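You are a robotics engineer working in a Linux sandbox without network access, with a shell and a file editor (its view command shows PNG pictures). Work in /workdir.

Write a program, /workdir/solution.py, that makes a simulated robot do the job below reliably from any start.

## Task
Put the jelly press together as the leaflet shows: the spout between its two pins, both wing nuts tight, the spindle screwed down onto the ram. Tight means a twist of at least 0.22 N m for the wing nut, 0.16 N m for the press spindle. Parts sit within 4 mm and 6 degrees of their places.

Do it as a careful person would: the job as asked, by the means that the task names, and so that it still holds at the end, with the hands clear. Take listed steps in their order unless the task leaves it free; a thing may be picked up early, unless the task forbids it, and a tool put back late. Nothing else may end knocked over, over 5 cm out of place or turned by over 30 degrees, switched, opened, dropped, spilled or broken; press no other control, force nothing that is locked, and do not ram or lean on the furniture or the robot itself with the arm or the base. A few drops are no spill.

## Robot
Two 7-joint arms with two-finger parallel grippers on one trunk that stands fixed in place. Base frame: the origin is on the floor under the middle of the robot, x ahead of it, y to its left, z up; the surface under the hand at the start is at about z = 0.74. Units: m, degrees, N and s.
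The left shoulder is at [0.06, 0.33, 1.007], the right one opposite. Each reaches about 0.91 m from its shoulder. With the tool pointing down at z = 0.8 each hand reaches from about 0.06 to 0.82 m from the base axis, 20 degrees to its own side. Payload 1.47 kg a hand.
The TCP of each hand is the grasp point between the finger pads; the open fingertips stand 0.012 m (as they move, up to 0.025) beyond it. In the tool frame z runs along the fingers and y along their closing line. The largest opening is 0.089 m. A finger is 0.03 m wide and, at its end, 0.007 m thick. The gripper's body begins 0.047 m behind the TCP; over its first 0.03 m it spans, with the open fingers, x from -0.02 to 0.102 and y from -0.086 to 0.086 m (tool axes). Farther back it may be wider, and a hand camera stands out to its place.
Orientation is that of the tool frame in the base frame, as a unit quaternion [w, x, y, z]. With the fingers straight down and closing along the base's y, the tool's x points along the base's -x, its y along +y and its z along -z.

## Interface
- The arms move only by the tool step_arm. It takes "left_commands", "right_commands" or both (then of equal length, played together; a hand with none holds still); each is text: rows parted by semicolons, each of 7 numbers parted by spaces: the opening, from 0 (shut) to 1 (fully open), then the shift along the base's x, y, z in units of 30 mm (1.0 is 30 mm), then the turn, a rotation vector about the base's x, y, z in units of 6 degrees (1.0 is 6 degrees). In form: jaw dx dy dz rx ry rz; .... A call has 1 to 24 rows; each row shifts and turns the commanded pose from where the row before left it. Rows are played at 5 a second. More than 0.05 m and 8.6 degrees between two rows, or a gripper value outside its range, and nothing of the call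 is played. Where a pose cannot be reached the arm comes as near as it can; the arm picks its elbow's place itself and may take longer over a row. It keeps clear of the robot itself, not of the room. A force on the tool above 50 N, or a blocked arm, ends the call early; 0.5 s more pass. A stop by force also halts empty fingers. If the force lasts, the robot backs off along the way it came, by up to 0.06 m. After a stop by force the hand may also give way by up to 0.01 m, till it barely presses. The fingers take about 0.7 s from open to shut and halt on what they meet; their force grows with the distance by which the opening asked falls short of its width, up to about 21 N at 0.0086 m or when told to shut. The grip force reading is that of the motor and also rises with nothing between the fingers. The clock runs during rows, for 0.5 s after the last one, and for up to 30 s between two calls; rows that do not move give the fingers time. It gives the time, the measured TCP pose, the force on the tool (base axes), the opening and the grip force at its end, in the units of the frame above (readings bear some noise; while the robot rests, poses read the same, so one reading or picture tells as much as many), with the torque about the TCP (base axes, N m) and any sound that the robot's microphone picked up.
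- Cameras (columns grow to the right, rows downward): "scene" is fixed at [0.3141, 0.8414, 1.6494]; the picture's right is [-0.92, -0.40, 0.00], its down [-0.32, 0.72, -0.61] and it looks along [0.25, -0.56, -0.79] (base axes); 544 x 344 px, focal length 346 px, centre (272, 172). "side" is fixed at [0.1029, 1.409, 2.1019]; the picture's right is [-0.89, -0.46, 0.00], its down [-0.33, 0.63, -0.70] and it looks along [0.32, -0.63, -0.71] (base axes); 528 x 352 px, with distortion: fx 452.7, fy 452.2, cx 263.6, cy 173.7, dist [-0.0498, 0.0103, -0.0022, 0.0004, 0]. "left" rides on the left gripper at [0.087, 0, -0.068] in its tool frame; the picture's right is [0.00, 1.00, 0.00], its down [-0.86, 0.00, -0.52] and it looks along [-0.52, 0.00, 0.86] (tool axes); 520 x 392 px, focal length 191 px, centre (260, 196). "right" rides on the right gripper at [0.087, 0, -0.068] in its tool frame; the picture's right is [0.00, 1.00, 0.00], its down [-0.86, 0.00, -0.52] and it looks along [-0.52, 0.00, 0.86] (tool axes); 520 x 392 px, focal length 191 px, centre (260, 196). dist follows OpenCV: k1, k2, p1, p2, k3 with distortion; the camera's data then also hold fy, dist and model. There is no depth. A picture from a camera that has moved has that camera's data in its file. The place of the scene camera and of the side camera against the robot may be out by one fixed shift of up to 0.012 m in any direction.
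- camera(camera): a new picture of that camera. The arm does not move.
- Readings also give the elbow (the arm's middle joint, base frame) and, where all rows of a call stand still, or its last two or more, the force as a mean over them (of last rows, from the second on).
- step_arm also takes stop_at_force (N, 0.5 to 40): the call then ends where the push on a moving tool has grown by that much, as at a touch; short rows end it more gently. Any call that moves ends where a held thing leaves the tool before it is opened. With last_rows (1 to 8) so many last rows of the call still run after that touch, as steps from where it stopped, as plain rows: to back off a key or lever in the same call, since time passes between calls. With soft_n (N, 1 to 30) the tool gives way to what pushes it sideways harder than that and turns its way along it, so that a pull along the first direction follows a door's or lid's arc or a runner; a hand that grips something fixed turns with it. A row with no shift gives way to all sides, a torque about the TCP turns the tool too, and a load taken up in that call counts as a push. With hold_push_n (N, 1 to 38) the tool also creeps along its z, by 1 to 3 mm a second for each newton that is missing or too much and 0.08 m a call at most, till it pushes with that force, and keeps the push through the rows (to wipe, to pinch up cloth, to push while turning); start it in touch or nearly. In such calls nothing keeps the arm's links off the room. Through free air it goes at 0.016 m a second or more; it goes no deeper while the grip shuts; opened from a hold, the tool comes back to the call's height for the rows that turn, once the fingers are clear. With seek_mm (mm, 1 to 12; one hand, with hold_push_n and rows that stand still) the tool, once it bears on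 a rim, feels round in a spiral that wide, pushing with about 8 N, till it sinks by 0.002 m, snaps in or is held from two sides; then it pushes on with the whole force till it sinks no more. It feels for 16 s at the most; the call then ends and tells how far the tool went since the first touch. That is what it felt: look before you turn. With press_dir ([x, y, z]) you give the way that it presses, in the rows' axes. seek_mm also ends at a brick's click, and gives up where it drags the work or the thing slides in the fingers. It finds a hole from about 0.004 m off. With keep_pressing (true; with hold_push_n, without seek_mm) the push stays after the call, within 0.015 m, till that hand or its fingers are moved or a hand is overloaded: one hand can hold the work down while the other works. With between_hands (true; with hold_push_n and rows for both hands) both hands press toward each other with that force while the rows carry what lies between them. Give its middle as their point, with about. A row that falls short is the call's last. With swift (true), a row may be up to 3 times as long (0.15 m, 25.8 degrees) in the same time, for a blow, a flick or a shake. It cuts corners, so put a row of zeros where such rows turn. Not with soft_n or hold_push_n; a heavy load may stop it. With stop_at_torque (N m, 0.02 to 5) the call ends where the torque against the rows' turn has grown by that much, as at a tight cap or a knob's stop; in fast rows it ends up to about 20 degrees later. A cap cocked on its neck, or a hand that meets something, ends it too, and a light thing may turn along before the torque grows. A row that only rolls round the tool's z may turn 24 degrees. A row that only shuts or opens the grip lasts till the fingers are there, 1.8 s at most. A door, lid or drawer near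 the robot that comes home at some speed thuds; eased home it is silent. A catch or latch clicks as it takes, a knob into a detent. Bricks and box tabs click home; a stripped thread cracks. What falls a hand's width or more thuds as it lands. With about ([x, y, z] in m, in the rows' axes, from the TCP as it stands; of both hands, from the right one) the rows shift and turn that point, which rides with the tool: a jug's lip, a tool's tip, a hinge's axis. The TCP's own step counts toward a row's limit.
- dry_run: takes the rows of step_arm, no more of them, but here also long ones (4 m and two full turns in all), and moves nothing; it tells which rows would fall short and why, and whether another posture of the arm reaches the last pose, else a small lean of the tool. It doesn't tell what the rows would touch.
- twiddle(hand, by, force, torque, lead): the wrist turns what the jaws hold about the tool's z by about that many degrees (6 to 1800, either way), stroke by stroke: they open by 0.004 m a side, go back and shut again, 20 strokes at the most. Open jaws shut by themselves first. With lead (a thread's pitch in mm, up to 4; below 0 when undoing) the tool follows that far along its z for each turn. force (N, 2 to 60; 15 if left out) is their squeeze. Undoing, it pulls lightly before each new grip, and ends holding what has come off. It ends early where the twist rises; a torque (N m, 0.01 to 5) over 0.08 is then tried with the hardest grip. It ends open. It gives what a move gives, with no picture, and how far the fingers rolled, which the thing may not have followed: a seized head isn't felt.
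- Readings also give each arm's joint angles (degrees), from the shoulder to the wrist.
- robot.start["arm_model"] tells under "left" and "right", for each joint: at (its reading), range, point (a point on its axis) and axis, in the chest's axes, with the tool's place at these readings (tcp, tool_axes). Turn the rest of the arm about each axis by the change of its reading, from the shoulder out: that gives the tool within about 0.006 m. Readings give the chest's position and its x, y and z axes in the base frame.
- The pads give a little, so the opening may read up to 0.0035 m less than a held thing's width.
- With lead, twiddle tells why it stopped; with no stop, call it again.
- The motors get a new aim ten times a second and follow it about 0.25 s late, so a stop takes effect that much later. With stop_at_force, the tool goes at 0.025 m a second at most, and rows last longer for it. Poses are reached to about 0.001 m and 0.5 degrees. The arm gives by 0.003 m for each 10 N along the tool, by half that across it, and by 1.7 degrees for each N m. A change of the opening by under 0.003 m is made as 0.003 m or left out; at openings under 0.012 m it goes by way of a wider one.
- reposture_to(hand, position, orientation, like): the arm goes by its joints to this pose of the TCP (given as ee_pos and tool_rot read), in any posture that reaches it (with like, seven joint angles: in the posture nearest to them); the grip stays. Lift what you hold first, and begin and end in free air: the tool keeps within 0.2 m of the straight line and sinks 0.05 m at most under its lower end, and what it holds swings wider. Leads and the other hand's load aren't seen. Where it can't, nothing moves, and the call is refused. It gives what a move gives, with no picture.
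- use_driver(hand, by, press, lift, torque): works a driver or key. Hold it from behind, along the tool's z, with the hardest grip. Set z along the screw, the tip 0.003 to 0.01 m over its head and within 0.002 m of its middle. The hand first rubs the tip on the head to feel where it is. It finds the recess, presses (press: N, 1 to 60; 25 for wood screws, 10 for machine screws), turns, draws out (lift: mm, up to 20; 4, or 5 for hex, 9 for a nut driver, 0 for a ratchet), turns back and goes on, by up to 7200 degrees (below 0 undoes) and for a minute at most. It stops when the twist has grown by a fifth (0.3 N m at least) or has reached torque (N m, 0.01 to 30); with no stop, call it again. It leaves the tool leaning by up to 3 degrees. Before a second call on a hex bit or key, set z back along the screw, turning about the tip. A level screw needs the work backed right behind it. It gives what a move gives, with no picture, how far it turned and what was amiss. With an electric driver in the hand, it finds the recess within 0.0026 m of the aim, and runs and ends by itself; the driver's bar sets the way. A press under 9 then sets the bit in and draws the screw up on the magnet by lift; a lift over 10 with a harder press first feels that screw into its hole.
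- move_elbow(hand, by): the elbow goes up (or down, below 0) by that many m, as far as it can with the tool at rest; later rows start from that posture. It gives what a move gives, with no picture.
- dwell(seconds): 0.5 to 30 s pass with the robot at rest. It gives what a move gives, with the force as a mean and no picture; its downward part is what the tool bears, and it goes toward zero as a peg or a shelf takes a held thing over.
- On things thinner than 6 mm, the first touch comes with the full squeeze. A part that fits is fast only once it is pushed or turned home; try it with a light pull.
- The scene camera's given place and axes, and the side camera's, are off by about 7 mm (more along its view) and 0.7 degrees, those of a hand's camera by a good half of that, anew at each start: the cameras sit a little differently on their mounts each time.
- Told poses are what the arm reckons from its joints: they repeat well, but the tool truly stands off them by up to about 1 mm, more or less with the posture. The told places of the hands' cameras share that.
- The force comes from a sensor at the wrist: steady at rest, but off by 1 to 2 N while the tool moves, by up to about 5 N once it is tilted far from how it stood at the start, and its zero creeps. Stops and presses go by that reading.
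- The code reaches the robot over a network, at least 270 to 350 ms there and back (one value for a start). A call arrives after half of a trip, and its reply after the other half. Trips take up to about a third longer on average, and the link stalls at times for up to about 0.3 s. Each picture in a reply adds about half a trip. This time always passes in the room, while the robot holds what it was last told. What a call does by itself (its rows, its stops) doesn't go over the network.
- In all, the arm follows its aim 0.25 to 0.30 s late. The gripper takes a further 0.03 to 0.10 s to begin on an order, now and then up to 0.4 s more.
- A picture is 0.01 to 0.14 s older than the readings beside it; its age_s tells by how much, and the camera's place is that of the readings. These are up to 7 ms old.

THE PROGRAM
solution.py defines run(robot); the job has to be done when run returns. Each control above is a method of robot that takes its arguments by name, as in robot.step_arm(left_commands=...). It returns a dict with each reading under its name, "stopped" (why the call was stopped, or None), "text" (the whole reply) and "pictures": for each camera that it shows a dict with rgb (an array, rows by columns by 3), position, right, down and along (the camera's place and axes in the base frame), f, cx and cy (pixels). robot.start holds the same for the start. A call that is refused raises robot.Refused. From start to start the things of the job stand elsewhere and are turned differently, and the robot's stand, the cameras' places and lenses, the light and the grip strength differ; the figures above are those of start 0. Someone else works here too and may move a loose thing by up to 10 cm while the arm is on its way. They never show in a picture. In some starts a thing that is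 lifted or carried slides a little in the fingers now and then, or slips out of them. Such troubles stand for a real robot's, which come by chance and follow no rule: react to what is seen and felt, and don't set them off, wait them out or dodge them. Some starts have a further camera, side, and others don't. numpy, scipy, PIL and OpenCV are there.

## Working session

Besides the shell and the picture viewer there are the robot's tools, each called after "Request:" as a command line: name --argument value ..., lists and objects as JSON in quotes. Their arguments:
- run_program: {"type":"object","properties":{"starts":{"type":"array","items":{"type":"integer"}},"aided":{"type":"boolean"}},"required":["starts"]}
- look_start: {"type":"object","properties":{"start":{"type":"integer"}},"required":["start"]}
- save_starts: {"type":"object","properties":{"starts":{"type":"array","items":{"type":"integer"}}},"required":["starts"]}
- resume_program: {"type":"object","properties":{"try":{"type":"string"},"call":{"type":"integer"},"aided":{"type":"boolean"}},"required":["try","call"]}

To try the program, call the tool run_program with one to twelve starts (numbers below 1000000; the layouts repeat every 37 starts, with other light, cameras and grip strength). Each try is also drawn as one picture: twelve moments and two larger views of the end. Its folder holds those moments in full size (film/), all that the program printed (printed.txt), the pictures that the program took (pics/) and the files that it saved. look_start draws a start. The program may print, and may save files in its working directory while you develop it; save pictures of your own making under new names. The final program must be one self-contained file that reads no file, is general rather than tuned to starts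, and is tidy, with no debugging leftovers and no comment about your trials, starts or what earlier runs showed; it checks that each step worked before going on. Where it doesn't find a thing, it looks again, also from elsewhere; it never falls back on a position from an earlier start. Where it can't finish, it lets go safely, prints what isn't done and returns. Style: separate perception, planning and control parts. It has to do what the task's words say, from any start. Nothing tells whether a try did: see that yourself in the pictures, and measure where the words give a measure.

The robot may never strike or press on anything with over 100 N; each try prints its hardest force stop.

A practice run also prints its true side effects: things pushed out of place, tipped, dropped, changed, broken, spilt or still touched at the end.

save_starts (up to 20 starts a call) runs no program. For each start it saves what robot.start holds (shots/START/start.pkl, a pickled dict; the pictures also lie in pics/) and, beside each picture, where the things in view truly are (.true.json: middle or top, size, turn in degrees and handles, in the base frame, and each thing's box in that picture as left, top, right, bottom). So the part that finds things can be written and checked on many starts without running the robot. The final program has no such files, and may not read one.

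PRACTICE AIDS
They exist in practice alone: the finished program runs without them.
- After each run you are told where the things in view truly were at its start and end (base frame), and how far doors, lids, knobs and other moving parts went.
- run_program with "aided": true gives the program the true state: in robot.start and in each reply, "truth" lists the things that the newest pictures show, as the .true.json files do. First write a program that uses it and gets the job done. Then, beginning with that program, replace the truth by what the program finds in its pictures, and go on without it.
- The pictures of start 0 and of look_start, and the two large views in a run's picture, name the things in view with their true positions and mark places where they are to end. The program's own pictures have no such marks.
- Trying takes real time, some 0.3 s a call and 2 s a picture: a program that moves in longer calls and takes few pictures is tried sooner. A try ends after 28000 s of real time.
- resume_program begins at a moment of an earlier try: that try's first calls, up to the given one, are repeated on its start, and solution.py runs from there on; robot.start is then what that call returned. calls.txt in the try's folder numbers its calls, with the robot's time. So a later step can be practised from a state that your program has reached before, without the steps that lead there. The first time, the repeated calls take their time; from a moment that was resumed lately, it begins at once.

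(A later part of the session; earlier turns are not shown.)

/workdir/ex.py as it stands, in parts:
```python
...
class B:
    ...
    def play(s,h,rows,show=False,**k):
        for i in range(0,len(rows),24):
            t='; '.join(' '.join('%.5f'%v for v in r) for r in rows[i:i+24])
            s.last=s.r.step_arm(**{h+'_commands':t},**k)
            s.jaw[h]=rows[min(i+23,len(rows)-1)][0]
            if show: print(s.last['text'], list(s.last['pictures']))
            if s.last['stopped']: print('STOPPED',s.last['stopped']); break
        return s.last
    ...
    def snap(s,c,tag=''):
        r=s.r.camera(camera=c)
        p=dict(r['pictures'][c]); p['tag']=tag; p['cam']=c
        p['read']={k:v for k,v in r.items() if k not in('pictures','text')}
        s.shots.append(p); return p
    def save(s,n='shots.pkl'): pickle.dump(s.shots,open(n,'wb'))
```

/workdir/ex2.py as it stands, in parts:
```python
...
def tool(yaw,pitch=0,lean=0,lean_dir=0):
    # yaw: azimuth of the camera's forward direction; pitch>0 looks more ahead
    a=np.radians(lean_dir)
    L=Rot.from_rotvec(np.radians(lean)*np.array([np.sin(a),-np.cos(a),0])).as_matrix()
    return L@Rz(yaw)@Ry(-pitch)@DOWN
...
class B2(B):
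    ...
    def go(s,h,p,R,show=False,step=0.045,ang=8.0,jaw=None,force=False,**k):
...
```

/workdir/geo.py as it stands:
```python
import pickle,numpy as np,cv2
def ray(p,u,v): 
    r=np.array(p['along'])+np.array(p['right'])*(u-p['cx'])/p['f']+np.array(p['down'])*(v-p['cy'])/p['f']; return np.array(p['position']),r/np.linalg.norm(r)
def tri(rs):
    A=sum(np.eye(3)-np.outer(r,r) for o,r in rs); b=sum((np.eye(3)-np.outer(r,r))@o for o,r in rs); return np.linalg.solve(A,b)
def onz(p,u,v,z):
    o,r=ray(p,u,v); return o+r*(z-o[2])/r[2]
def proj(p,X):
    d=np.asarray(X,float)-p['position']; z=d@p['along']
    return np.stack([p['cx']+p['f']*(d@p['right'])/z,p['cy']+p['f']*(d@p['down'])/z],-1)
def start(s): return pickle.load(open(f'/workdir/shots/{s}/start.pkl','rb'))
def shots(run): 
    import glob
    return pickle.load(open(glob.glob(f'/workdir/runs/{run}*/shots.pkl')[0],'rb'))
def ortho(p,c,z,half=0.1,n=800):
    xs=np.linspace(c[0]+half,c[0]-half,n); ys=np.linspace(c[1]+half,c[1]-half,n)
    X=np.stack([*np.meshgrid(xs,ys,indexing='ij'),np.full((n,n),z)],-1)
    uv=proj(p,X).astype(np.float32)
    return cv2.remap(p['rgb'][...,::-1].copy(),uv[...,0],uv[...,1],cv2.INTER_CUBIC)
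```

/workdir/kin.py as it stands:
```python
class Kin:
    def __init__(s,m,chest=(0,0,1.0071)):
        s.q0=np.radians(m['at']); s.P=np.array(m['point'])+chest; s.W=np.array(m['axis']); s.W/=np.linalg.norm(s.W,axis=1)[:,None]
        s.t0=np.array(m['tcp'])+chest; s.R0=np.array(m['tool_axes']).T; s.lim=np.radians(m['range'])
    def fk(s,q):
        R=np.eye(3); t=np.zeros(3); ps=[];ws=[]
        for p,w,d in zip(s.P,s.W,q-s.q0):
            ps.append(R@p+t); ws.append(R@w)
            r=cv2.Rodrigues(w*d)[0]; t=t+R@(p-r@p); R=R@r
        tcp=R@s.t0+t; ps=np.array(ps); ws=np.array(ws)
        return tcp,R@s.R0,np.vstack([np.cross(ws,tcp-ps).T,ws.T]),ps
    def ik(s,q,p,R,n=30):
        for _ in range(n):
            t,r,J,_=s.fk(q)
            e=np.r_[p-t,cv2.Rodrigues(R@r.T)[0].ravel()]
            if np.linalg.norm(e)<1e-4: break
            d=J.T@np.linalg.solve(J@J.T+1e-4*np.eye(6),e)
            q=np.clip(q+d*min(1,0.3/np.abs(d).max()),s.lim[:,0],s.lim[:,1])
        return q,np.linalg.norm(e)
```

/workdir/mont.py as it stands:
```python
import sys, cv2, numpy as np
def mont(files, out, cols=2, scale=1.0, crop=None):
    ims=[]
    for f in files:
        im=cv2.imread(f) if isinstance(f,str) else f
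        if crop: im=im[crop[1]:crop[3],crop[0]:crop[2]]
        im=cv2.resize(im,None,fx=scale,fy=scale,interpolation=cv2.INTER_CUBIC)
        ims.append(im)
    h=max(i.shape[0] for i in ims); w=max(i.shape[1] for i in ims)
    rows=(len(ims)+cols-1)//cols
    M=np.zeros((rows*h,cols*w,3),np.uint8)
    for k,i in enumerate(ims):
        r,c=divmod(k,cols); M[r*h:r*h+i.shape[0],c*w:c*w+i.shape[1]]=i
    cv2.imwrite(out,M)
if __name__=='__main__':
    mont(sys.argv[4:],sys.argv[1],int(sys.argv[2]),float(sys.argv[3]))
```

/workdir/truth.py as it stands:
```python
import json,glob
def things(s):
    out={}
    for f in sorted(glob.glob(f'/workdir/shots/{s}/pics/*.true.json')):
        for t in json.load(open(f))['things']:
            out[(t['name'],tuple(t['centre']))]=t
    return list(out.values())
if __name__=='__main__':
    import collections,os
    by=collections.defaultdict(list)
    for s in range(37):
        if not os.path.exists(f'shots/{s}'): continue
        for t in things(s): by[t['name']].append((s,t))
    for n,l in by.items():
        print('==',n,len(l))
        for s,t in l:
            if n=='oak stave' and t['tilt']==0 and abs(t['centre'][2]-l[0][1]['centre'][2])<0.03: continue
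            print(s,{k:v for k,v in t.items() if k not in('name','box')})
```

View /workdir/v/a.png

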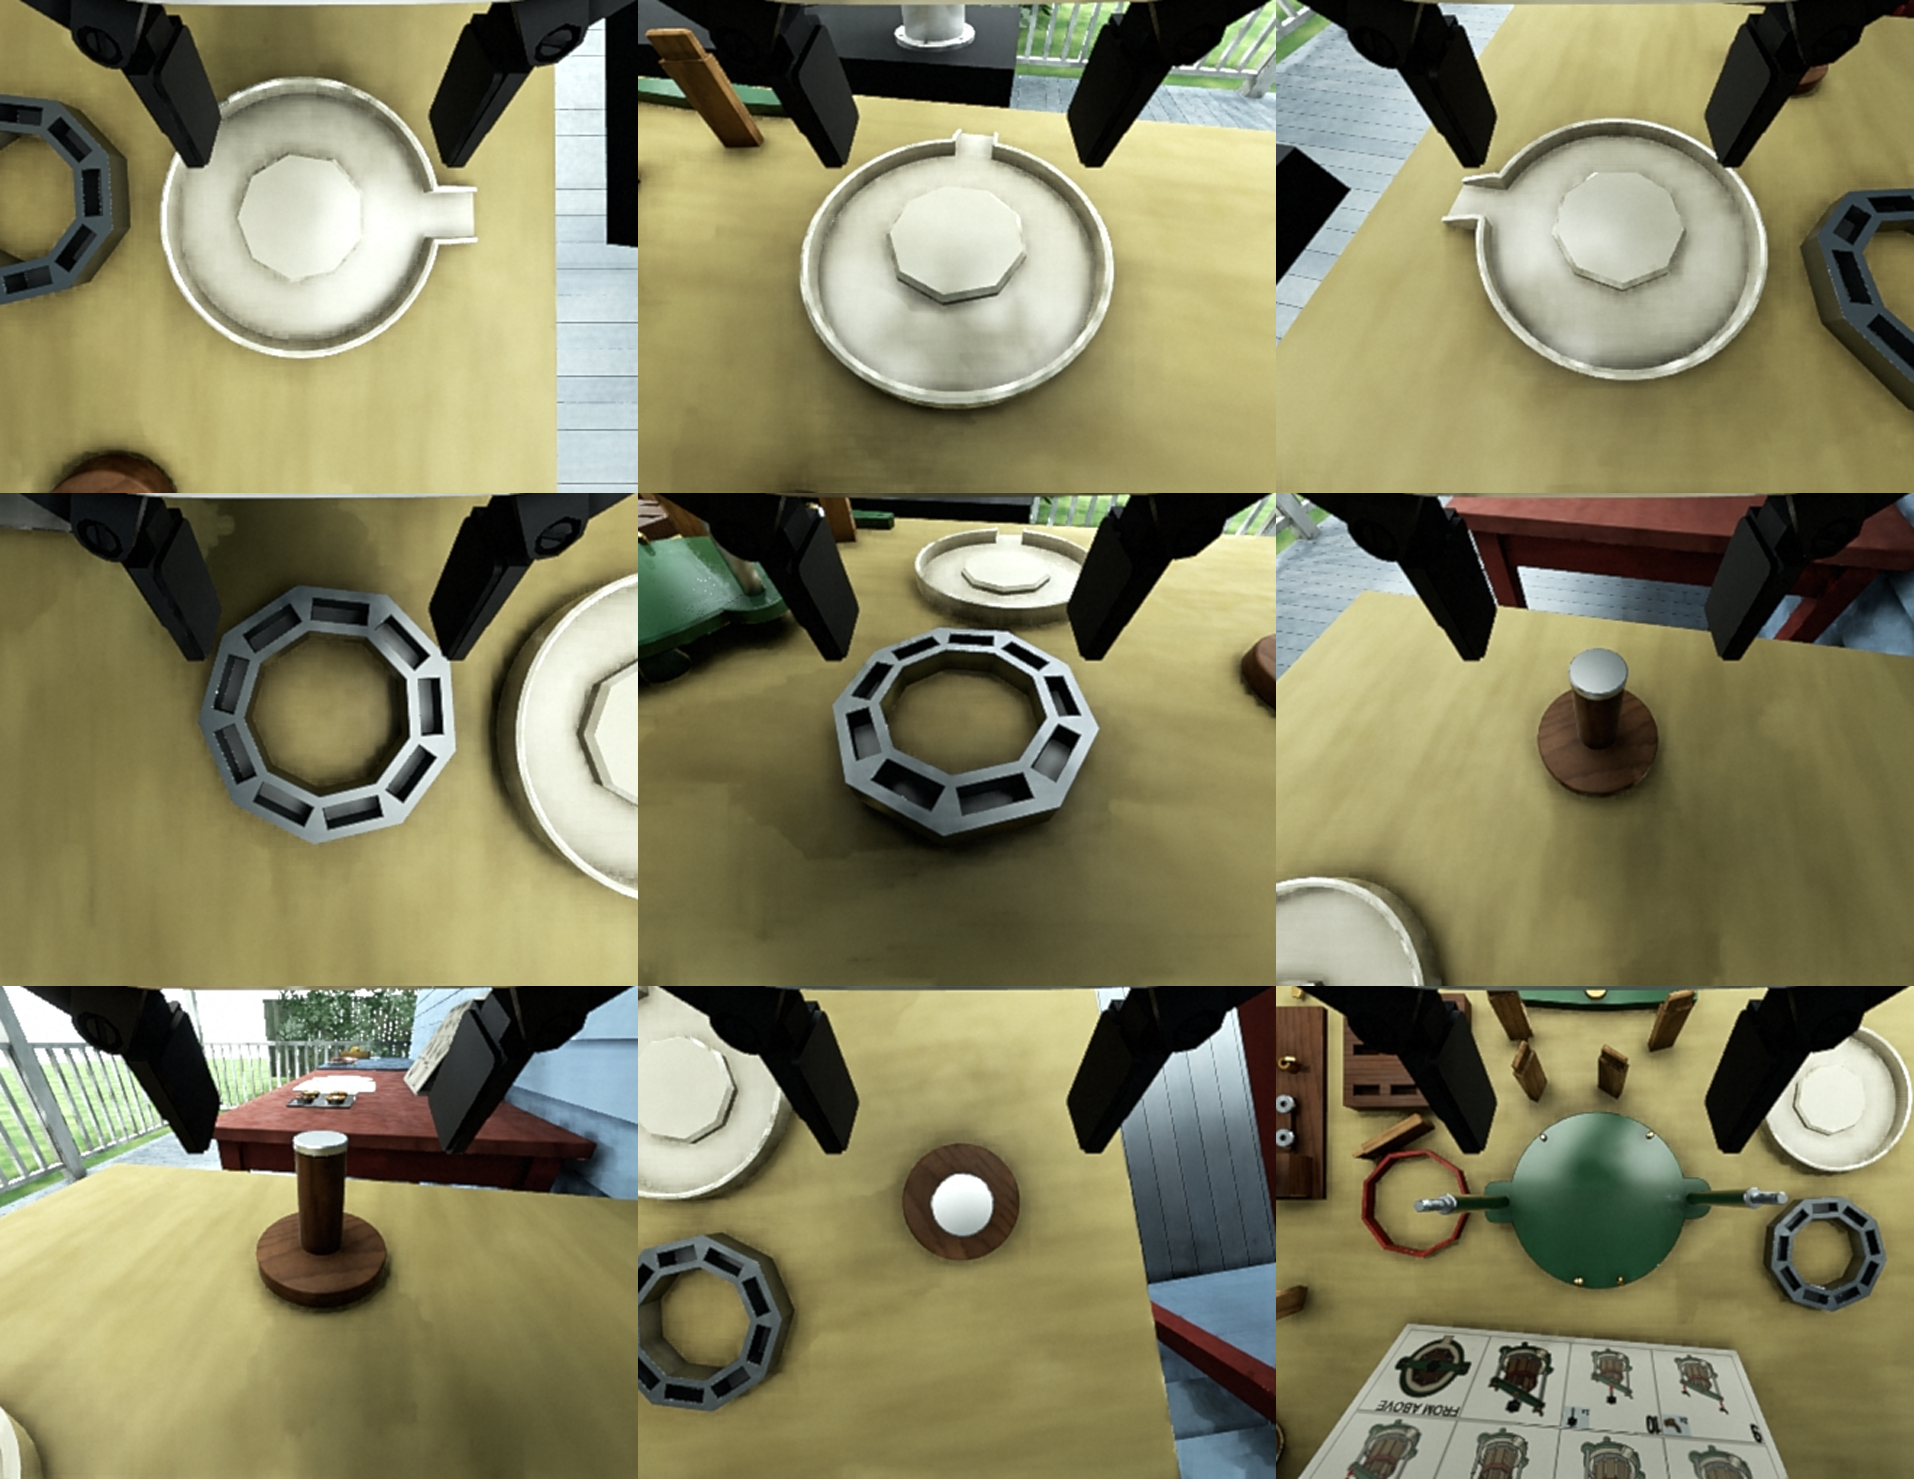

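View /workdir/v/b.png

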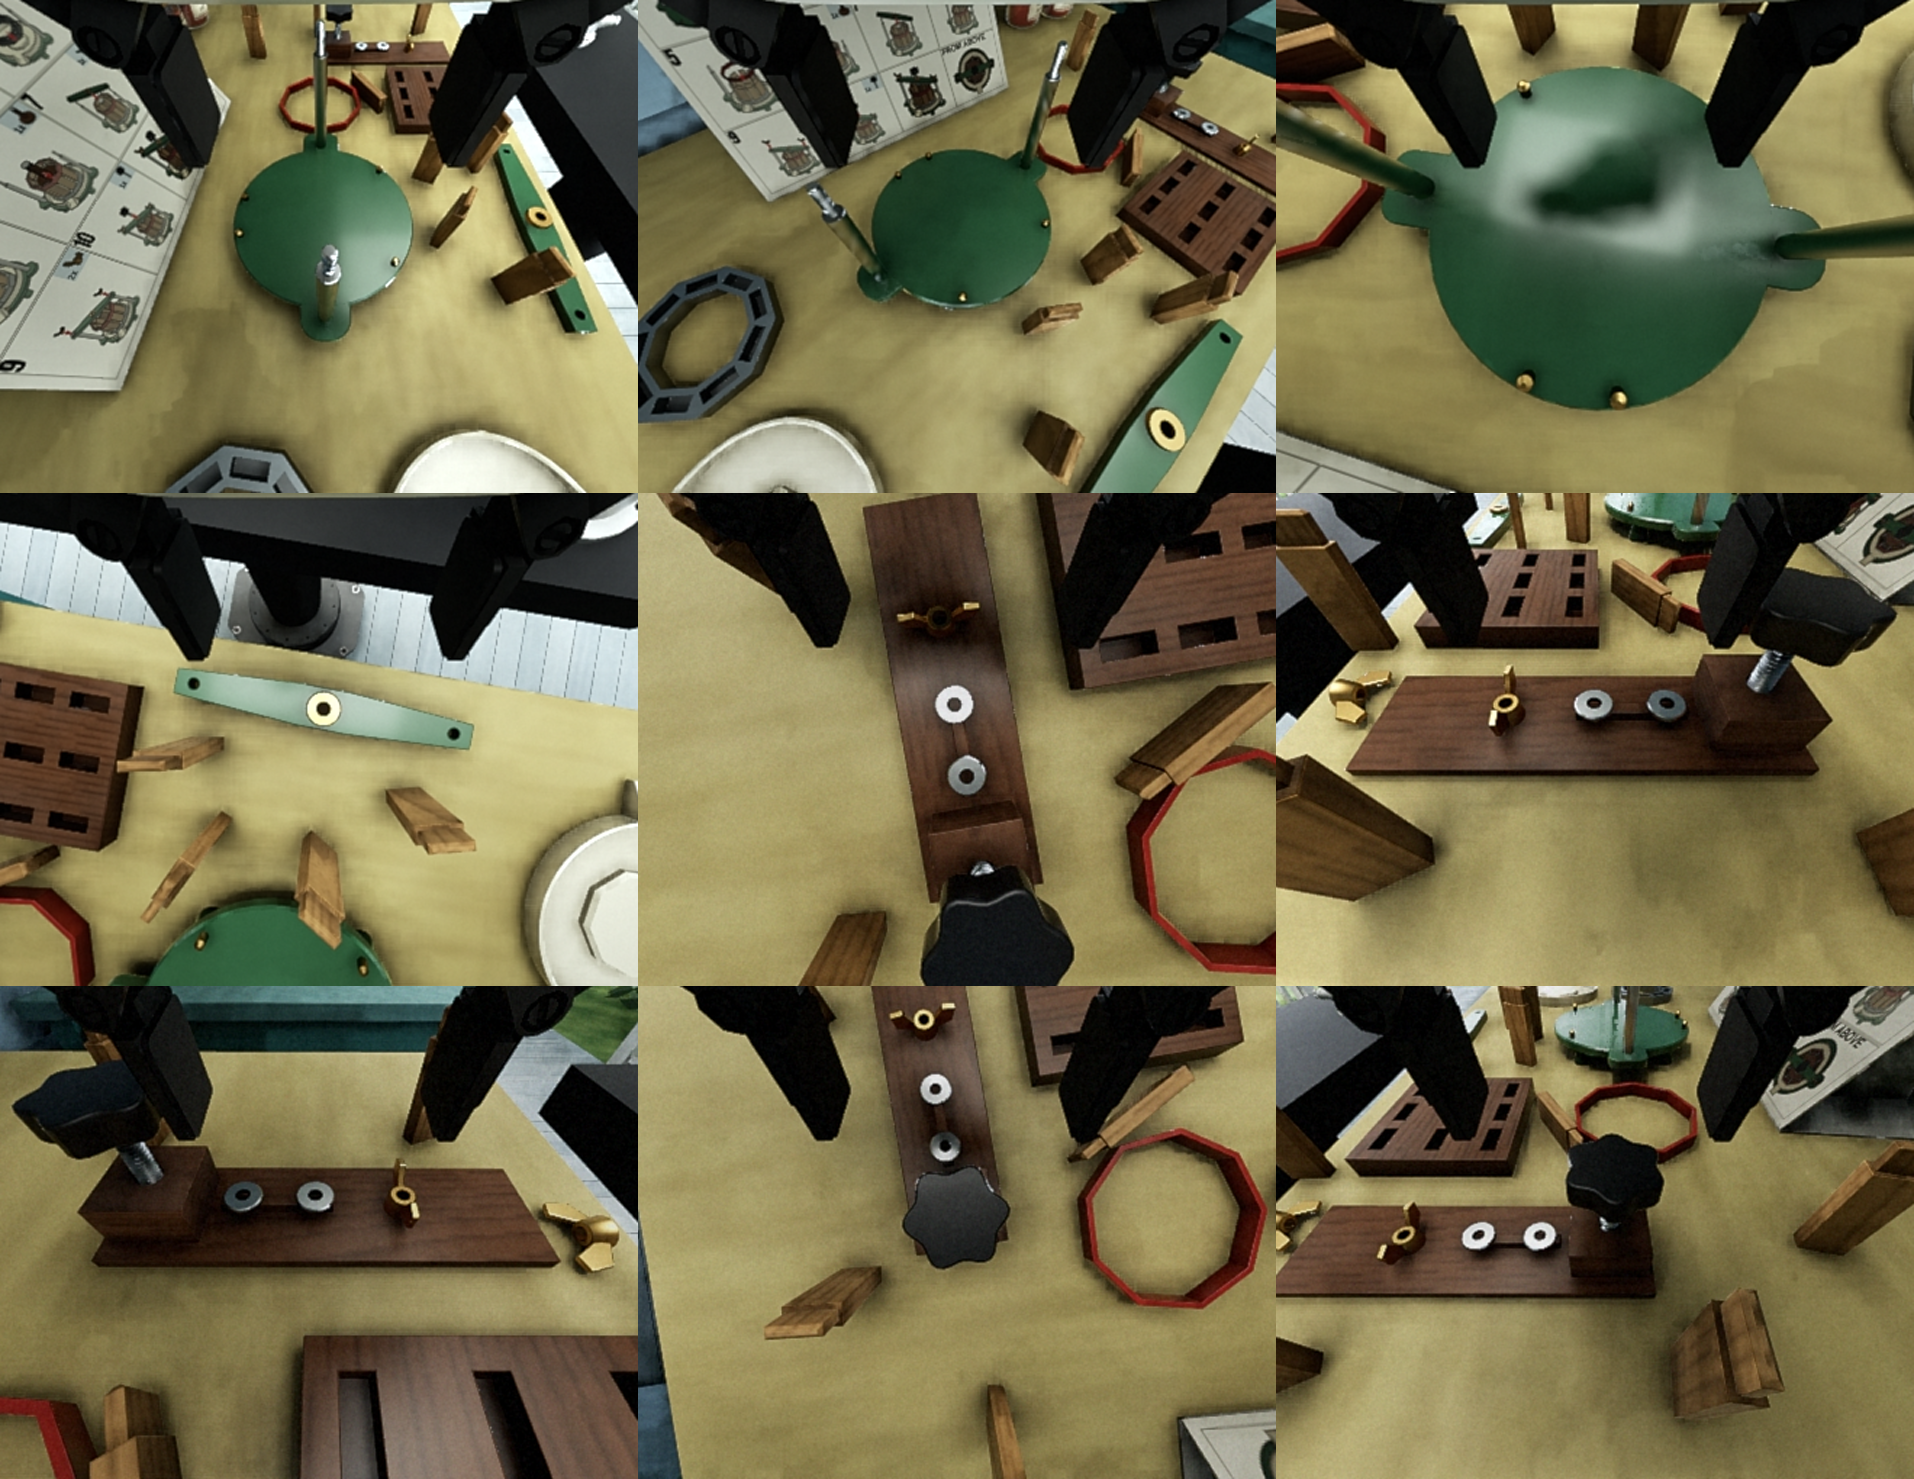

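View /workdir/v/c.png

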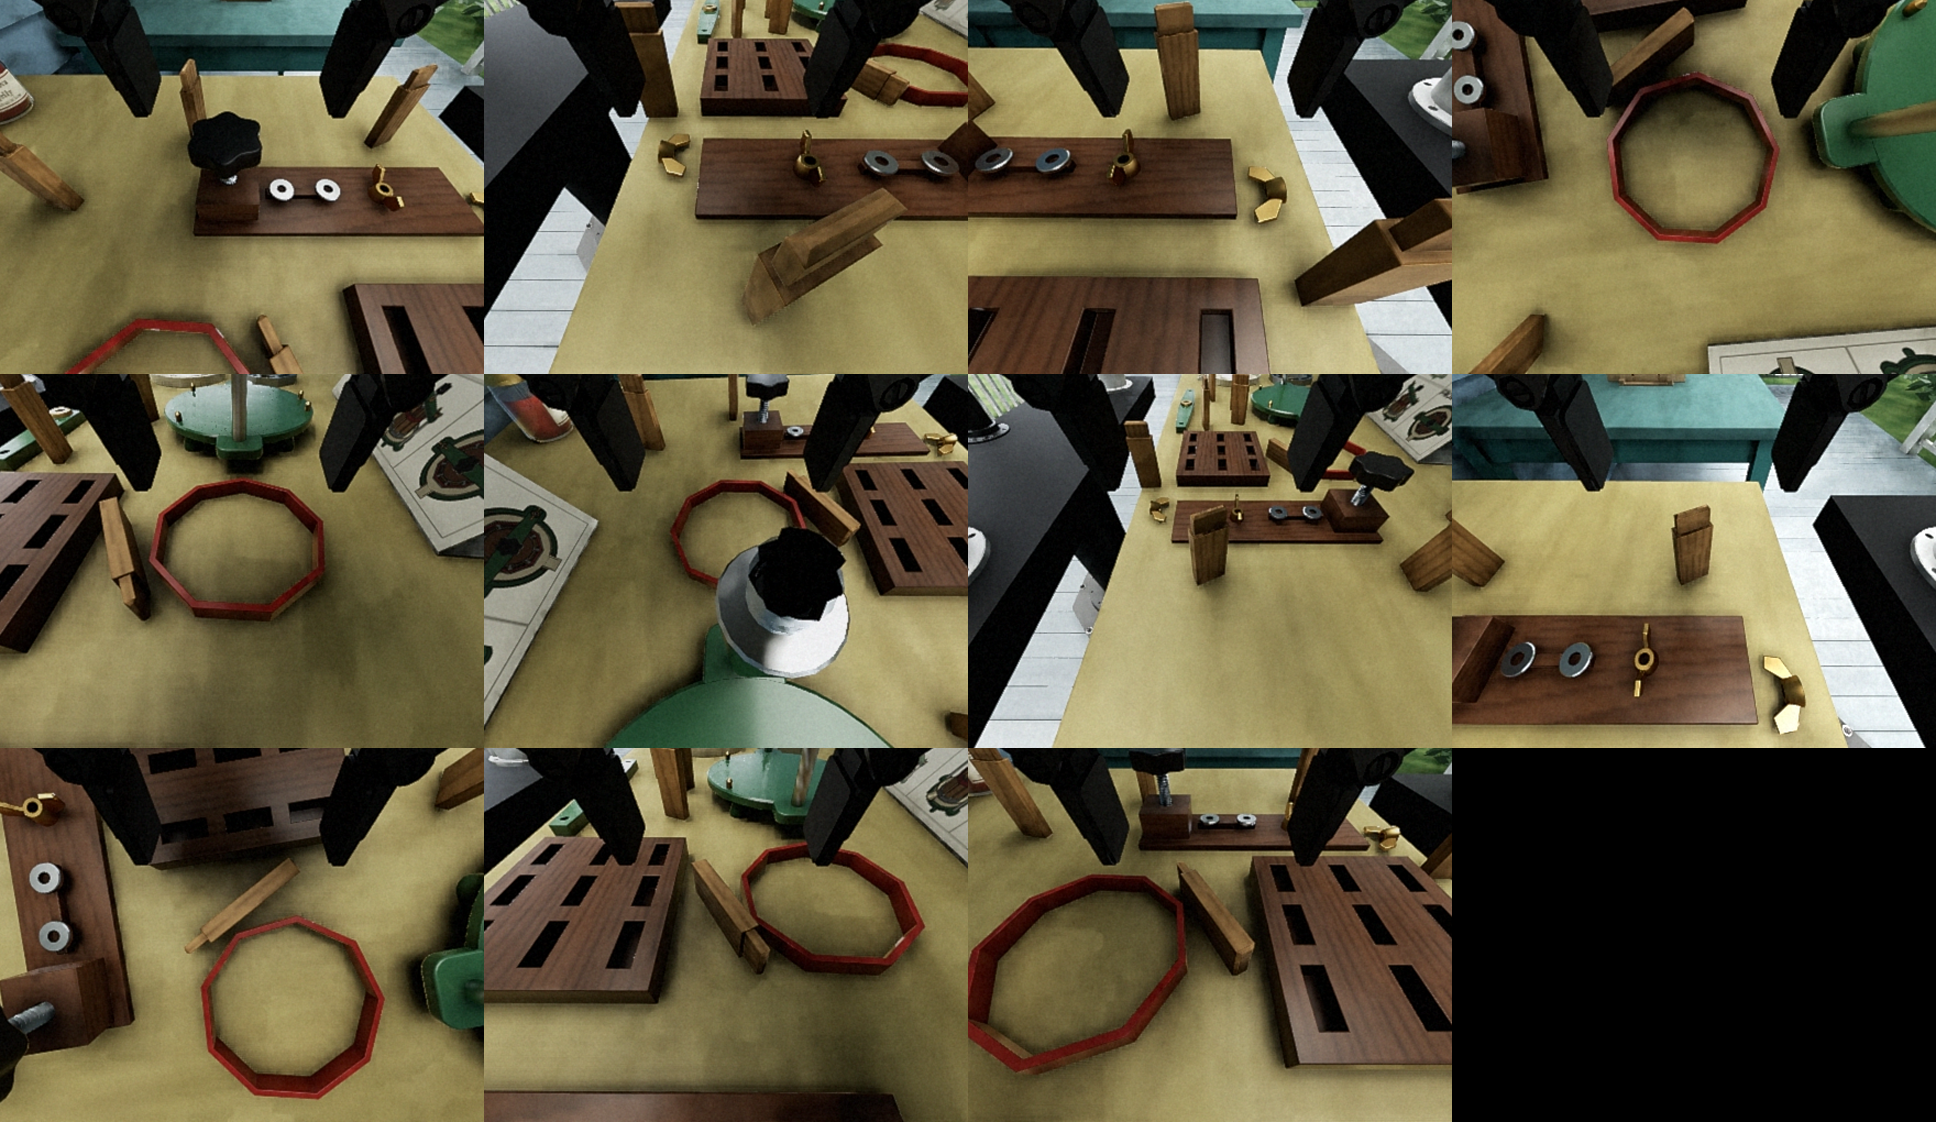

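```bash
cd /workdir && mkdir -p src
cat > src/a_geometry.py <<'EOF'
"""Assemble the jelly press in the order of its leaflet.

The file has five parts: geometry (poses and part models), perception (finding the parts in
pictures), planning (reach, clearance, choice of grips), control (arm motions and touches) and
the job itself. Lengths are in metres and angles in radians unless a name says otherwise.
"""
import itertools
from collections import namedtuple

import cv2
import numpy as np
from scipy import ndimage
from scipy.spatial import ConvexHull

# =============================================================================================
# Geometry
# =============================================================================================

MM = 0.001
DEG = np.pi / 180
TABLE = 0.74
X, Y, Z = np.eye(3)
HANDS = ("left", "right")


def norm(v):
    return np.linalg.norm(v, axis=-1)


def unit(v):
    v = np.asarray(v, float)
    return v / np.maximum(norm(v), 1e-12)[..., None]


def wrap(angle, period=2 * np.pi):
    return (angle + period / 2) % period - period / 2


def heading(angle):
    return np.array([np.cos(angle), np.sin(angle), 0.0])


def azimuth(v):
    return np.arctan2(v[1], v[0])


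def turn(vector):
    """The pose that turns by a rotation vector."""
    pose = np.eye(4)
    pose[:3, :3] = cv2.Rodrigues(np.asarray(vector, float))[0]
    return pose


def turn_vector(pose):
    r = pose[:3, :3]
    axis = np.array([r[2, 1] - r[1, 2], r[0, 2] - r[2, 0], r[1, 0] - r[0, 1]]) / 2
    sine, cosine = norm(axis), (np.trace(r) - 1) / 2
    if sine < 1e-3 and cosine < 0:
        return cv2.Rodrigues(np.ascontiguousarray(r))[0].ravel()
    return axis * (np.arctan2(sine, cosine) / sine if sine > 1e-9 else 1.0)


def shift(x=0.0, y=0.0, z=0.0):
    pose = np.eye(4)
    pose[:3, 3] = x, y, z
    return pose


def place(x, y, z, yaw=0.0):
    return shift(x, y, z) @ turn(Z * yaw)


def inverse(pose):
    out = np.eye(4)
    out[:3, :3] = pose[:3, :3].T
    out[:3, 3] = -pose[:3, :3].T @ pose[:3, 3]
    return out


def carry(pose, points):
    return np.asarray(points) @ pose[:3, :3].T + pose[:3, 3]


def origin(pose):
    return pose[:3, 3]


def yaw_of(pose):
    return azimuth(pose[:3, 0])


def tilt_of(pose):
    return np.arccos(np.clip(pose[2, 2], -1, 1))


def turned_about(point, vector):
    """The motion that turns by a rotation vector about a point."""
    return shift(*point) @ turn(vector) @ shift(*-np.asarray(point))


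def polygon(apothem, sides, first_side=0.0):
    angles = first_side + (np.arange(sides) - 0.5) * 2 * np.pi / sides
    return apothem / np.cos(np.pi / sides) * np.c_[np.cos(angles), np.sin(angles)]


def prism(outline, low, high):
    """Corners of an upright prism; this and the next three helpers take millimetres."""
    return MM * np.array([(x, y, z) for z in (low, high) for x, y in outline], float)


def box(xs, ys, zs):
    return MM * np.array(list(itertools.product(xs, ys, zs)), float)


def lathe(*profile, sides=24, at=(0, 0)):
    """Corners of a round body given as (radius, height) pairs."""
    rim = polygon(2 / (1 + 1 / np.cos(np.pi / sides)), sides)
    return MM * np.array([(*(r * p + at), z) for r, z in profile for p in rim])


def wall(inner, outer, low, high):
    """The convex pieces of a wall between two closed outlines."""
    return [prism([inner[i - 1], inner[i], outer[i], outer[i - 1]], low, high)
            for i in range(len(inner))]


def repeated(solids, count):
    return [carry(turn(Z * 2 * np.pi * i / count), s) for i in range(count) for s in solids]


class Shape:
    """A rigid body made of convex solids, with points sampled on its edges and faces."""

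    def __init__(self, solids, spacing=4 * MM):
        self.solids = [np.asarray(s) for s in solids]
        self.corners = np.vstack(self.solids)
        self.middle = (self.corners.min(0) + self.corners.max(0)) / 2
        self.radius = norm(self.corners - self.middle).max()
        hulls = [ConvexHull(s) for s in self.solids]
        planes = [np.unique(h.equations.round(6), axis=0) for h in hulls]
        self.planes = np.vstack(planes)
        self.first_plane = np.cumsum([0] + [len(p) for p in planes[:-1]])
        self._sample_edges(hulls, spacing)
        self._sample_faces(hulls, spacing)

    def _sample_edges(self, hulls, spacing):
        rows = []
        for hull in hulls:
            for i, neighbours in enumerate(hull.neighbors):
                for j in neighbours[neighbours > i]:
                    n1, n2 = hull.equations[[i, j], :3]
                    if n1 @ n2 > 0.9995:
                        continue
                    a, b = hull.points[np.intersect1d(hull.simplices[i], hull.simplices[j])]
                    count = max(1, round(norm(b - a) / spacing))
                    rows += [(a + (b - a) * (k + 0.5) / count, unit(b - a), n1, n2)
                             for k in range(count)]
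        points, along, n1, n2 = np.array(rows).transpose(1, 0, 2)
        out, across = unit(n1 + n2), unit(n1 - n2)
        around = np.linspace(0, 2 * np.pi, 12, endpoint=False) + 0.1
        buried = sum(self.distance(points + 0.3 * MM * (np.cos(a) * out + np.sin(a) * across)) < 0
                     for a in around)
        alone = np.array([(np.cos(a) * out + np.sin(a) * across) for a in around])
        own = ((np.sum(alone * n1, -1) < 0) & (np.sum(alone * n2, -1) < 0)).sum(0)
        keep = (buried <= own) | (buried < 5) | ((buried > 7) & (buried < 11))
        self.edges, self.along = points[keep], along[keep]
        self.normals = n1[keep], n2[keep]
        self.sharp = np.sum(n1 * n2, 1)[keep] < 0.6

    def _sample_faces(self, hulls, spacing):
        corners = np.vstack([h.points[h.simplices] for h in hulls])
        normals = np.vstack([h.equations[:, :3] for h in hulls])
        area = norm(np.cross(corners[:, 1] - corners[:, 0], corners[:, 2] - corners[:, 0])) / 2
        count = int(area.sum() / (1.25 * spacing) ** 2) + 1
        face = np.searchsorted(np.cumsum(area), (np.arange(count) + 0.5) * area.sum() / count)
        weights = np.random.default_rng(0).dirichlet(np.ones(3), count)
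        points = np.einsum("ni,nij->nj", weights, corners[face])
        keep = self.distance(points + 0.3 * MM * normals[face]) > 0
        self.faces, self.face_normals = points[keep], normals[face][keep]
        self.cloud = np.vstack([self.faces, self.edges, self.corners])

    def distance(self, points):
        """A lower bound of each point's distance from the body; negative inside it."""
        heights = points @ self.planes[:, :3].T + self.planes[:, 3]
        return np.maximum.reduceat(heights, self.first_plane, axis=1).min(1)

    def hides(self, eye, points, grow=-0.3 * MM):
        """Which points the body, grown by a margin, hides from the eye."""
        planes = self.planes.astype(np.float32)
        start = (planes[:, :3] @ eye + planes[:, 3] - grow).astype(np.float32)
        rate = (points - eye).astype(np.float32) @ planes[:, :3].T
        crossing = -start / np.where(np.abs(rate) < 1e-9, 1e-9, rate)
        enter = np.maximum.reduceat(np.where(rate <= -1e-9, crossing, 0), self.first_plane, axis=1)
        leave = np.minimum.reduceat(np.where(rate > -1e-9, crossing, 1), self.first_plane, axis=1)
        return (np.maximum(enter, 0) < np.minimum(leave, 1)).any(1)

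    def outline(self, eye):
        """Indices of the edge points that show as lines from the eye."""
        sight = eye - self.edges
        first, second = (np.sum(n * sight, 1) > 0 for n in self.normals)
        index = np.flatnonzero((first != second) | (first & self.sharp))
        return index[~self.hides(eye, self.edges[index])]
EOF
cat > sol_a.py <<'EOF'
def run(robot):
    b=B2(robot); h='left'
    # gripper seen from the other hand
    b.go('left',[0.42,0.12,1.08],tool(-90))
    b.go('right',[0.42,-0.2,1.12],tool(90,59))
    for yaw,jaw in ((-180,1),(-180,0.15),(-90,0.15),(90,0.15)):
        b.go('left',[0.42,0.03,1.08],tool(yaw),jaw=jaw); b.play('left',[[jaw,0,0,0,0,0,0]]*3); b.snap('right',str((b.last['left_ee_pos'],b.last['left_tool_rot'],b.last['left_grip_width']))); b.snap('left')
        print(b.last['left_grip_width'],b.last['left_grasp_force'])
    b.go('right',[0.42,-0.35,1.12],tool(90,0))
    # small moves
    b.go('left',[0.45,0.30,1.05],tool(90))
    for d in (0,0,0.3,0.3,0.3,-0.3,-0.6,1,1,-2,0,5,-5,0):
        p0,R0=b.pose(h); b.play(h,[[0.15,d/30,0,0,0,0,0]]); p1,R1=b.pose(h)
        print('small',d,np.round((p1-p0)*1e3,1),b.last['left_tool_rot'])
    for d in (-3,-10,-20,-20,20,20,10,3):
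        p0,R0=b.pose(h); b.play(h,[[0.15,0,0,d/30,0,0,0]]); p1,R1=b.pose(h)
        print('z',d,np.round((p1-p0)*1e3,1),b.last['left_tool_rot'])
    for d in (-3,-10,-20,-20,20,20,10,3):
        p0,R0=b.pose(h); b.play(h,[[0.15,0,0,d/30/4,0,0,0]]*4+[[0.15,0,0,0,0,0,0]]*2); p1,R1=b.pose(h)
        print('zslow',d,np.round((p1-p0)*1e3,1),b.last['left_tool_rot'],b.last['left_contact_force'])
    print(b.last['text'])
    for j in (0,0.05,0.1,0.13,0.16,0.2,0.3,0.5,0.1):
        b.play(h,[[j,0,0,0,0,0,0]]); print(j,b.last['left_grip_width'],b.last['left_grasp_force'],b.last['clock'])
    b.save()
EOF
cat ex.py ex2.py kin.py sol_a.py > solution.py
```

```text
(no output)
```

Request:
run_program --starts '[70]'

```text
start 70: the program ran to its end; ended at 102 s after 62 calls; force stops 0; side effects: none; picture: runs/007_start70/film.png
truly, at the start (base frame, m): jelly press stand middle [0.572, 0.138, 0.835], turned 91.0 degrees; juice pan middle [0.43, 0.435, 0.75], turned -89.0 degrees; socket ring middle [0.641, 0.422, 0.749], turned -87.0 degrees; oak stave middle [0.429, 0.155, 0.787], turned 58.0 degrees; oak stave middle [0.495, -0.116, 0.755], turned -61.0 degrees; oak stave middle [0.356, 0.04, 0.787], turned 101.0 degrees; oak stave middle [0.371, 0.22, 0.787], turned 104.0 degrees; oak stave middle [0.578, -0.332, 0.787], turned 84.0 degrees; oak stave middle [0.696, -0.246, 0.787], turned -13.0 degrees; oak stave middle [0.276, -0.173, 0.787], turned 3.0 degrees; oak stave middle [0.365, -0.33, 0.787], turned 25.0 degrees; oak stave middle [0.429, 0.062, 0.787], turned 155.0 degrees; basket hoop middle [0.576, -0.091, 0.748], turned -83.0 degrees; wooden ram middle [0.579, 0.652, 0.788], turned -149.0 degrees; press yoke middle [0.308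, 0.137, 0.751], turned 89.0 degrees; thick washer middle [0.451, -0.25, 0.758], turned -90.0 degrees
truly, at the end (base frame, m): jelly press stand middle [0.572, 0.138, 0.835], turned 91.0 degrees; juice pan middle [0.43, 0.435, 0.75], turned -89.0 degrees; socket ring middle [0.641, 0.422, 0.749], turned -87.0 degrees; oak stave middle [0.429, 0.155, 0.787], turned 58.0 degrees; oak stave middle [0.495, -0.116, 0.755], turned -61.0 degrees; oak stave middle [0.356, 0.04, 0.787], turned 101.0 degrees; oak stave middle [0.371, 0.22, 0.787], turned 104.0 degrees; oak stave middle [0.578, -0.332, 0.787], turned 84.0 degrees; oak stave middle [0.696, -0.246, 0.787], turned -13.0 degrees; oak stave middle [0.276, -0.173, 0.787], turned 3.0 degrees; oak stave middle [0.365, -0.33, 0.787], turned 25.0 degrees; oak stave middle [0.429, 0.062, 0.787], turned 155.0 degrees; basket hoop middle [0.576, -0.091, 0.748], turned -83.0 degrees; wooden ram middle [0.579, 0.652, 0.788], turned -149.0 degrees; press yoke middle [0.308, 0.137, 0.751], turned 89.0 degrees; thick washer middle [0.451, -0.25, 0.758], turned -90.0 degrees
07, 0.708, -0.002]
small -0.6 [-0.8 -0.2 -0.3] [0.0, -0.707, 0.708, -0.002]
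small 1 [0.8 0.2 0.1] [0.0, -0.707, 0.708, -0.002]
small 1 [ 1.2  0.2 -0.1] [0.0, -0.707, 0.708, -0.002]
small -2 [-2.2 -0.7  0.1] [0.0, -0.707, 0.708, -0.002]
small 0 [-0.1  0.1  0. ] [0.0, -0.707, 0.708, -0.002]
small 5 [ 5.8  0.1 -0.4] [0.0, -0.707, 0.708, -0.002]
small -5 [-5.5  0.1  0.3] [0.001, -0.707, 0.708, -0.002]
small 0 [ 0.1  0.1 -0.1] [0.0, -0.707, 0.708, -0.002]
z -3 [ 0.3 -0.1 -3.4] [0.0, -0.707, 0.708, -0.002]
z -10 [ 0.  -0.4 -9.7] [0.0, -0.707, 0.708, -0.002]
z -20 [ -0.3   0.3 -20. ] [0.0, -0.707, 0.708, -0.002]
z -20 [  0.2  -0.2 -19.9] [0.0, -0.707, 0.708, -0.002]
z 20 [-0.4  0.  19.6] [0.001, -0.707, 0.708, -0.002]
z 20 [ 0.3  0.1 21. ] [0.001, -0.707, 0.708, -0.002]
z 10 [-0.3  0.2  9.3] [0.001, -0.707, 0.708, -0.002]
z 3 [-0.1 -0.2  3.1] [0.0, -0.707, 0.708, -0.002]
zslow -3 [ 0.1  0.  -3. ] [0.0, -0.707, 0.708, -0.002] [0.3, -0.1, 0.0]
zslow -10 [ -0.2   0.  -10.4] [0.0, -0.707, 0.708, -0.002] [0.1, -0.1, 0.1]
zslow -20 [  0.3  -0.1 -19.8] [0.0, -0.707, 0.708, -0.002] [0.2, -0.2, 0.0]
zslow -20 [  0.1   0.3 -20.1] [0.0, -0.707, 0.708, -0.002] [0.2, -0.2, 0.3]
zslow 20 [ 0.2  0.  19.9] [0.0, -0.707, 0.708, -0.002] [0.3, 0.0, -0.1]
zslow 20 [-0.5 -0.1 20.4] [0.0, -0.707, 0.708, -0.002] [0.1, -0.1, 0.1]
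zslow 10 [0.  0.2 9.7] [0.0, -0.707, 0.708, -0.002] [-0.1, 0.0, -0.1]
zslow 3 [0.  0.  3.3] [0.0, -0.707, 0.708, -0.002] [0.3, 0.1, 0.0]
clock: 89.0
left_ee_pos: [0.4499, 0.3002, 1.0498]
left_tool_rot: [0.0, -0.707, 0.708, -0.002]
left_contact_force: [0.3, 0.1, 0.0]
left_mean force: [0.25, 0.08, -0.01]
left_ft_torque: [-0.02, 0.05, -0.01]
left_grip_width: 0.0133
left_grasp_force: 0.1
left_joint angles: [8.9, -17.4, -3.9, 121.1, -1.1, 76.0, -84.7]
left_elbow: [0.023, 0.3389, 1.3019]
right_ee_pos: [0.4203, -0.3499, 1.1206]
right_tool_rot: [0.001, 0.707, -0.707, -0.002]
right_contact_force: [0.2, 0.0, -0.1]
right_mean force: [0.17, 0.02, 0.03]
right_ft_torque: [0.0, 0.04, 0.0]
right_grip_width: 0.0887
right_grasp_force: 0.0
right_joint angles: [9.9, -22.0, -10.1, 113.0, -3.7, 88.9, 90.6]
right_elbow: [0.0009, -0.3502, 1.2982]
left joints allow a turn about the tool's z of: [100.0, -270.0]
chest position: [-0.0, 0.0, 1.0068]
chest axes: [[1.0, 0.0, 0.0], [0.0, 1.0, 0.0], [0.0, 0.0, 1.0]]
0 0.0 20.2 90.3
0.05 0.0041 0.1 91.6
0.1 0.0081 0.1 92.9
0.13 0.0119 0.0 94.5
0.16 0.0148 0.1 96.1
0.2 0.018 0.0 97.7
0.3 0.0267 0.0 99.0
0.5 0.0447 0.1 100.5
0.1 0.0081 0.1 101.9
```

```bash
cd /workdir; head -c 4200 runs/007*/printed.txt | cut -c1-130;  python3 - <<'EOF'
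from geo import *
from mont import mont
S=shots('007')
mont([S[i]['rgb'][::-1,::-1,::-1].copy() for i in (0,2,4,3)],'v/a.png',2,1.6)
for s in S: print(s['tag'])
EOF
```

```text
left [0.42 0.12 1.08] err [1.1 0.2 1.3] [0.2 0.  0.3] q [11.3, -12.4, 16.6, 110.7, 3.4, 81.3, 117.4] pred [ 13 -12  15 111   3  81
right [ 0.42 -0.2   1.12] err [-1.4  0.2  1.2] [ 0.   0.1 -0. ] q [19.0, -23.9, -25.9, 129.2, 49.2, 82.7, 74.4] pred [ 20 -24 -27 
left [0.42 0.03 1.08] err [-0.1  0.5  0.4] [ 0.2  0.  -0.2] q [20.7, -2.0, 18.8, 100.5, 0.5, 81.6, 39.1] pred [ 21  -2  18 101   1
0.0887 0.0
left [0.42 0.03 1.08] err [0.  0.  0.6] [-0.2 -0.1 -0. ] q [20.6, -2.2, 18.7, 100.7, 0.8, 81.2, 39.1] pred [ 21  -2  19 101   1  8
0.0133 0.1
left [0.42 0.03 1.08] err [ 0.  -0.2  0.4] [-0.3 -0.2 -0. ] q [18.9, -2.3, 20.3, 100.9, 1.0, 81.1, 129.1] pred [ 19  -2  20 101   
0.0133 0.0
left [0.42 0.03 1.08] err [ 0.  -0.3  0. ] [-0.2  0.2  0. ] q [21.8, -2.0, 17.5, 100.5, 0.9, 81.4, -50.8] pred [ 22  -2  17 101   
0.0133 0.0
right [ 0.42 -0.35  1.12] err [ 0.2 -0.4  0.5] [0.1 0.2 0. ] q [9.9, -21.9, -10.1, 113.0, -3.7, 88.9, 90.6] pred [ 11 -22 -11 113 
left [0.45 0.3  1.05] err [ 0.   0.3 -0.3] [-0.2 -0.2 -0.1] q [8.6, -17.3, -3.8, 121.0, -0.9, 76.0, -84.9] pred [  8 -17  -3 121  
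small 0 [ 0.  -0.5  0.2] [0.0, -0.707, 0.708, -0.002]
small 0 [0. 0. 0.] [0.0, -0.707, 0.708, -0.002]
small 0.3 [0. 0. 0.] [0.0, -0.707, 0.708, -0.002]
small 0.3 [1.  0.6 0.3] [0.0, -0.707, 0.708, -0.002]
small 0.3 [-0.1 -0.1  0. ] [0.0, -0.707, 0.708, -0.002]
small -0.3 [0. 0. 0.] [0.0, -0.707, 0.708, -0.002]
small -0.6 [-0.8 -0.2 -0.3] [0.0, -0.707, 0.708, -0.002]
small 1 [0.8 0.2 0.1] [0.0, -0.707, 0.708, -0.002]
small 1 [ 1.2  0.2 -0.1] [0.0, -0.707, 0.708, -0.002]
small -2 [-2.2 -0.7  0.1] [0.0, -0.707, 0.708, -0.002]
small 0 [-0.1  0.1  0. ] [0.0, -0.707, 0.708, -0.002]
small 5 [ 5.8  0.1 -0.4] [0.0, -0.707, 0.708, -0.002]
small -5 [-5.5  0.1  0.3] [0.001, -0.707, 0.708, -0.002]
small 0 [ 0.1  0.1 -0.1] [0.0, -0.707, 0.708, -0.002]
z -3 [ 0.3 -0.1 -3.4] [0.0, -0.707, 0.708, -0.002]
z -10 [ 0.  -0.4 -9.7] [0.0, -0.707, 0.708, -0.002]
z -20 [ -0.3   0.3 -20. ] [0.0, -0.707, 0.708, -0.002]
z -20 [  0.2  -0.2 -19.9] [0.0, -0.707, 0.708, -0.002]
z 20 [-0.4  0.  19.6] [0.001, -0.707, 0.708, -0.002]
z 20 [ 0.3  0.1 21. ] [0.001, -0.707, 0.708, -0.002]
z 10 [-0.3  0.2  9.3] [0.001, -0.707, 0.708, -0.002]
z 3 [-0.1 -0.2  3.1] [0.0, -0.707, 0.708, -0.002]
zslow -3 [ 0.1  0.  -3. ] [0.0, -0.707, 0.708, -0.002] [0.3, -0.1, 0.0]
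zslow -10 [ -0.2   0.  -10.4] [0.0, -0.707, 0.708, -0.002] [0.1, -0.1, 0.1]
zslow -20 [  0.3  -0.1 -19.8] [0.0, -0.707, 0.708, -0.002] [0.2, -0.2, 0.0]
zslow -20 [  0.1   0.3 -20.1] [0.0, -0.707, 0.708, -0.002] [0.2, -0.2, 0.3]
zslow 20 [ 0.2  0.  19.9] [0.0, -0.707, 0.708, -0.002] [0.3, 0.0, -0.1]
zslow 20 [-0.5 -0.1 20.4] [0.0, -0.707, 0.708, -0.002] [0.1, -0.1, 0.1]
zslow 10 [0.  0.2 9.7] [0.0, -0.707, 0.708, -0.002] [-0.1, 0.0, -0.1]
zslow 3 [0.  0.  3.3] [0.0, -0.707, 0.708, -0.002] [0.3, 0.1, 0.0]
clock: 89.0
left_ee_pos: [0.4499, 0.3002, 1.0498]
left_tool_rot: [0.0, -0.707, 0.708, -0.002]
left_contact_force: [0.3, 0.1, 0.0]
left_mean force: [0.25, 0.08, -0.01]
left_ft_torque: [-0.02, 0.05, -0.01]
left_grip_width: 0.0133
left_grasp_force: 0.1
left_joint angles: [8.9, -17.4, -3.9, 121.1, -1.1, 76.0, -84.7]
left_elbow: [0.023, 0.3389, 1.3019]
right_ee_pos: [0.4203, -0.3499, 1.1206]
right_tool_rot: [0.001, 0.707, -0.707, -0.002]
right_contact_force: [0.2, 0.0, -0.1]
right_mean force: [0.17, 0.02, 0.03]
right_ft_torque: [0.0, 0.04, 0.0]
right_grip_width: 0.0887
right_grasp_force: 0.0
right_joint angles: [9.9, -22.0, -10.1, 113.0, -3.7, 88.9, 90.6]
right_elbow: [0.0009, -0.3502, 1.2982]
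left joints allow a turn about the tool's z of: [100.0, -270.0]
chest position: [-0.0, 0.0, 1.0068]
chest axes: [[1.0, 0.0, 0.0], [0.0, 1.0, 0.0], [0.0, 0.0, 1.0]]
0 0.0 20.2 90.3
0.05 0.0041 0.1 91.6
0.1 0.0081 0.1 92.9
0.13 0.0119 0.0 94.5
0.16 0.0148 0.1 96.1
0.2 0.018 0.0 97.7
0.3 0.0267 0.0 99.0
0.5 0.0447 0.1 100.5
0.1 0.0081 0.1 101.9
([0.4199, 0.0307, 1.0805], [-0.002, 1.0, 0.0, 0.0], 0.0887)

([0.42, 0.03, 1.0806], [0.002, 1.0, 0.0, 0.001], 0.0133)

([0.4199, 0.0299, 1.0802], [0.002, 0.708, 0.707, -0.002], 0.0133)

([0.42, 0.0297, 1.08], [0.002, 0.708, -0.707, 0.0], 0.0133)
```

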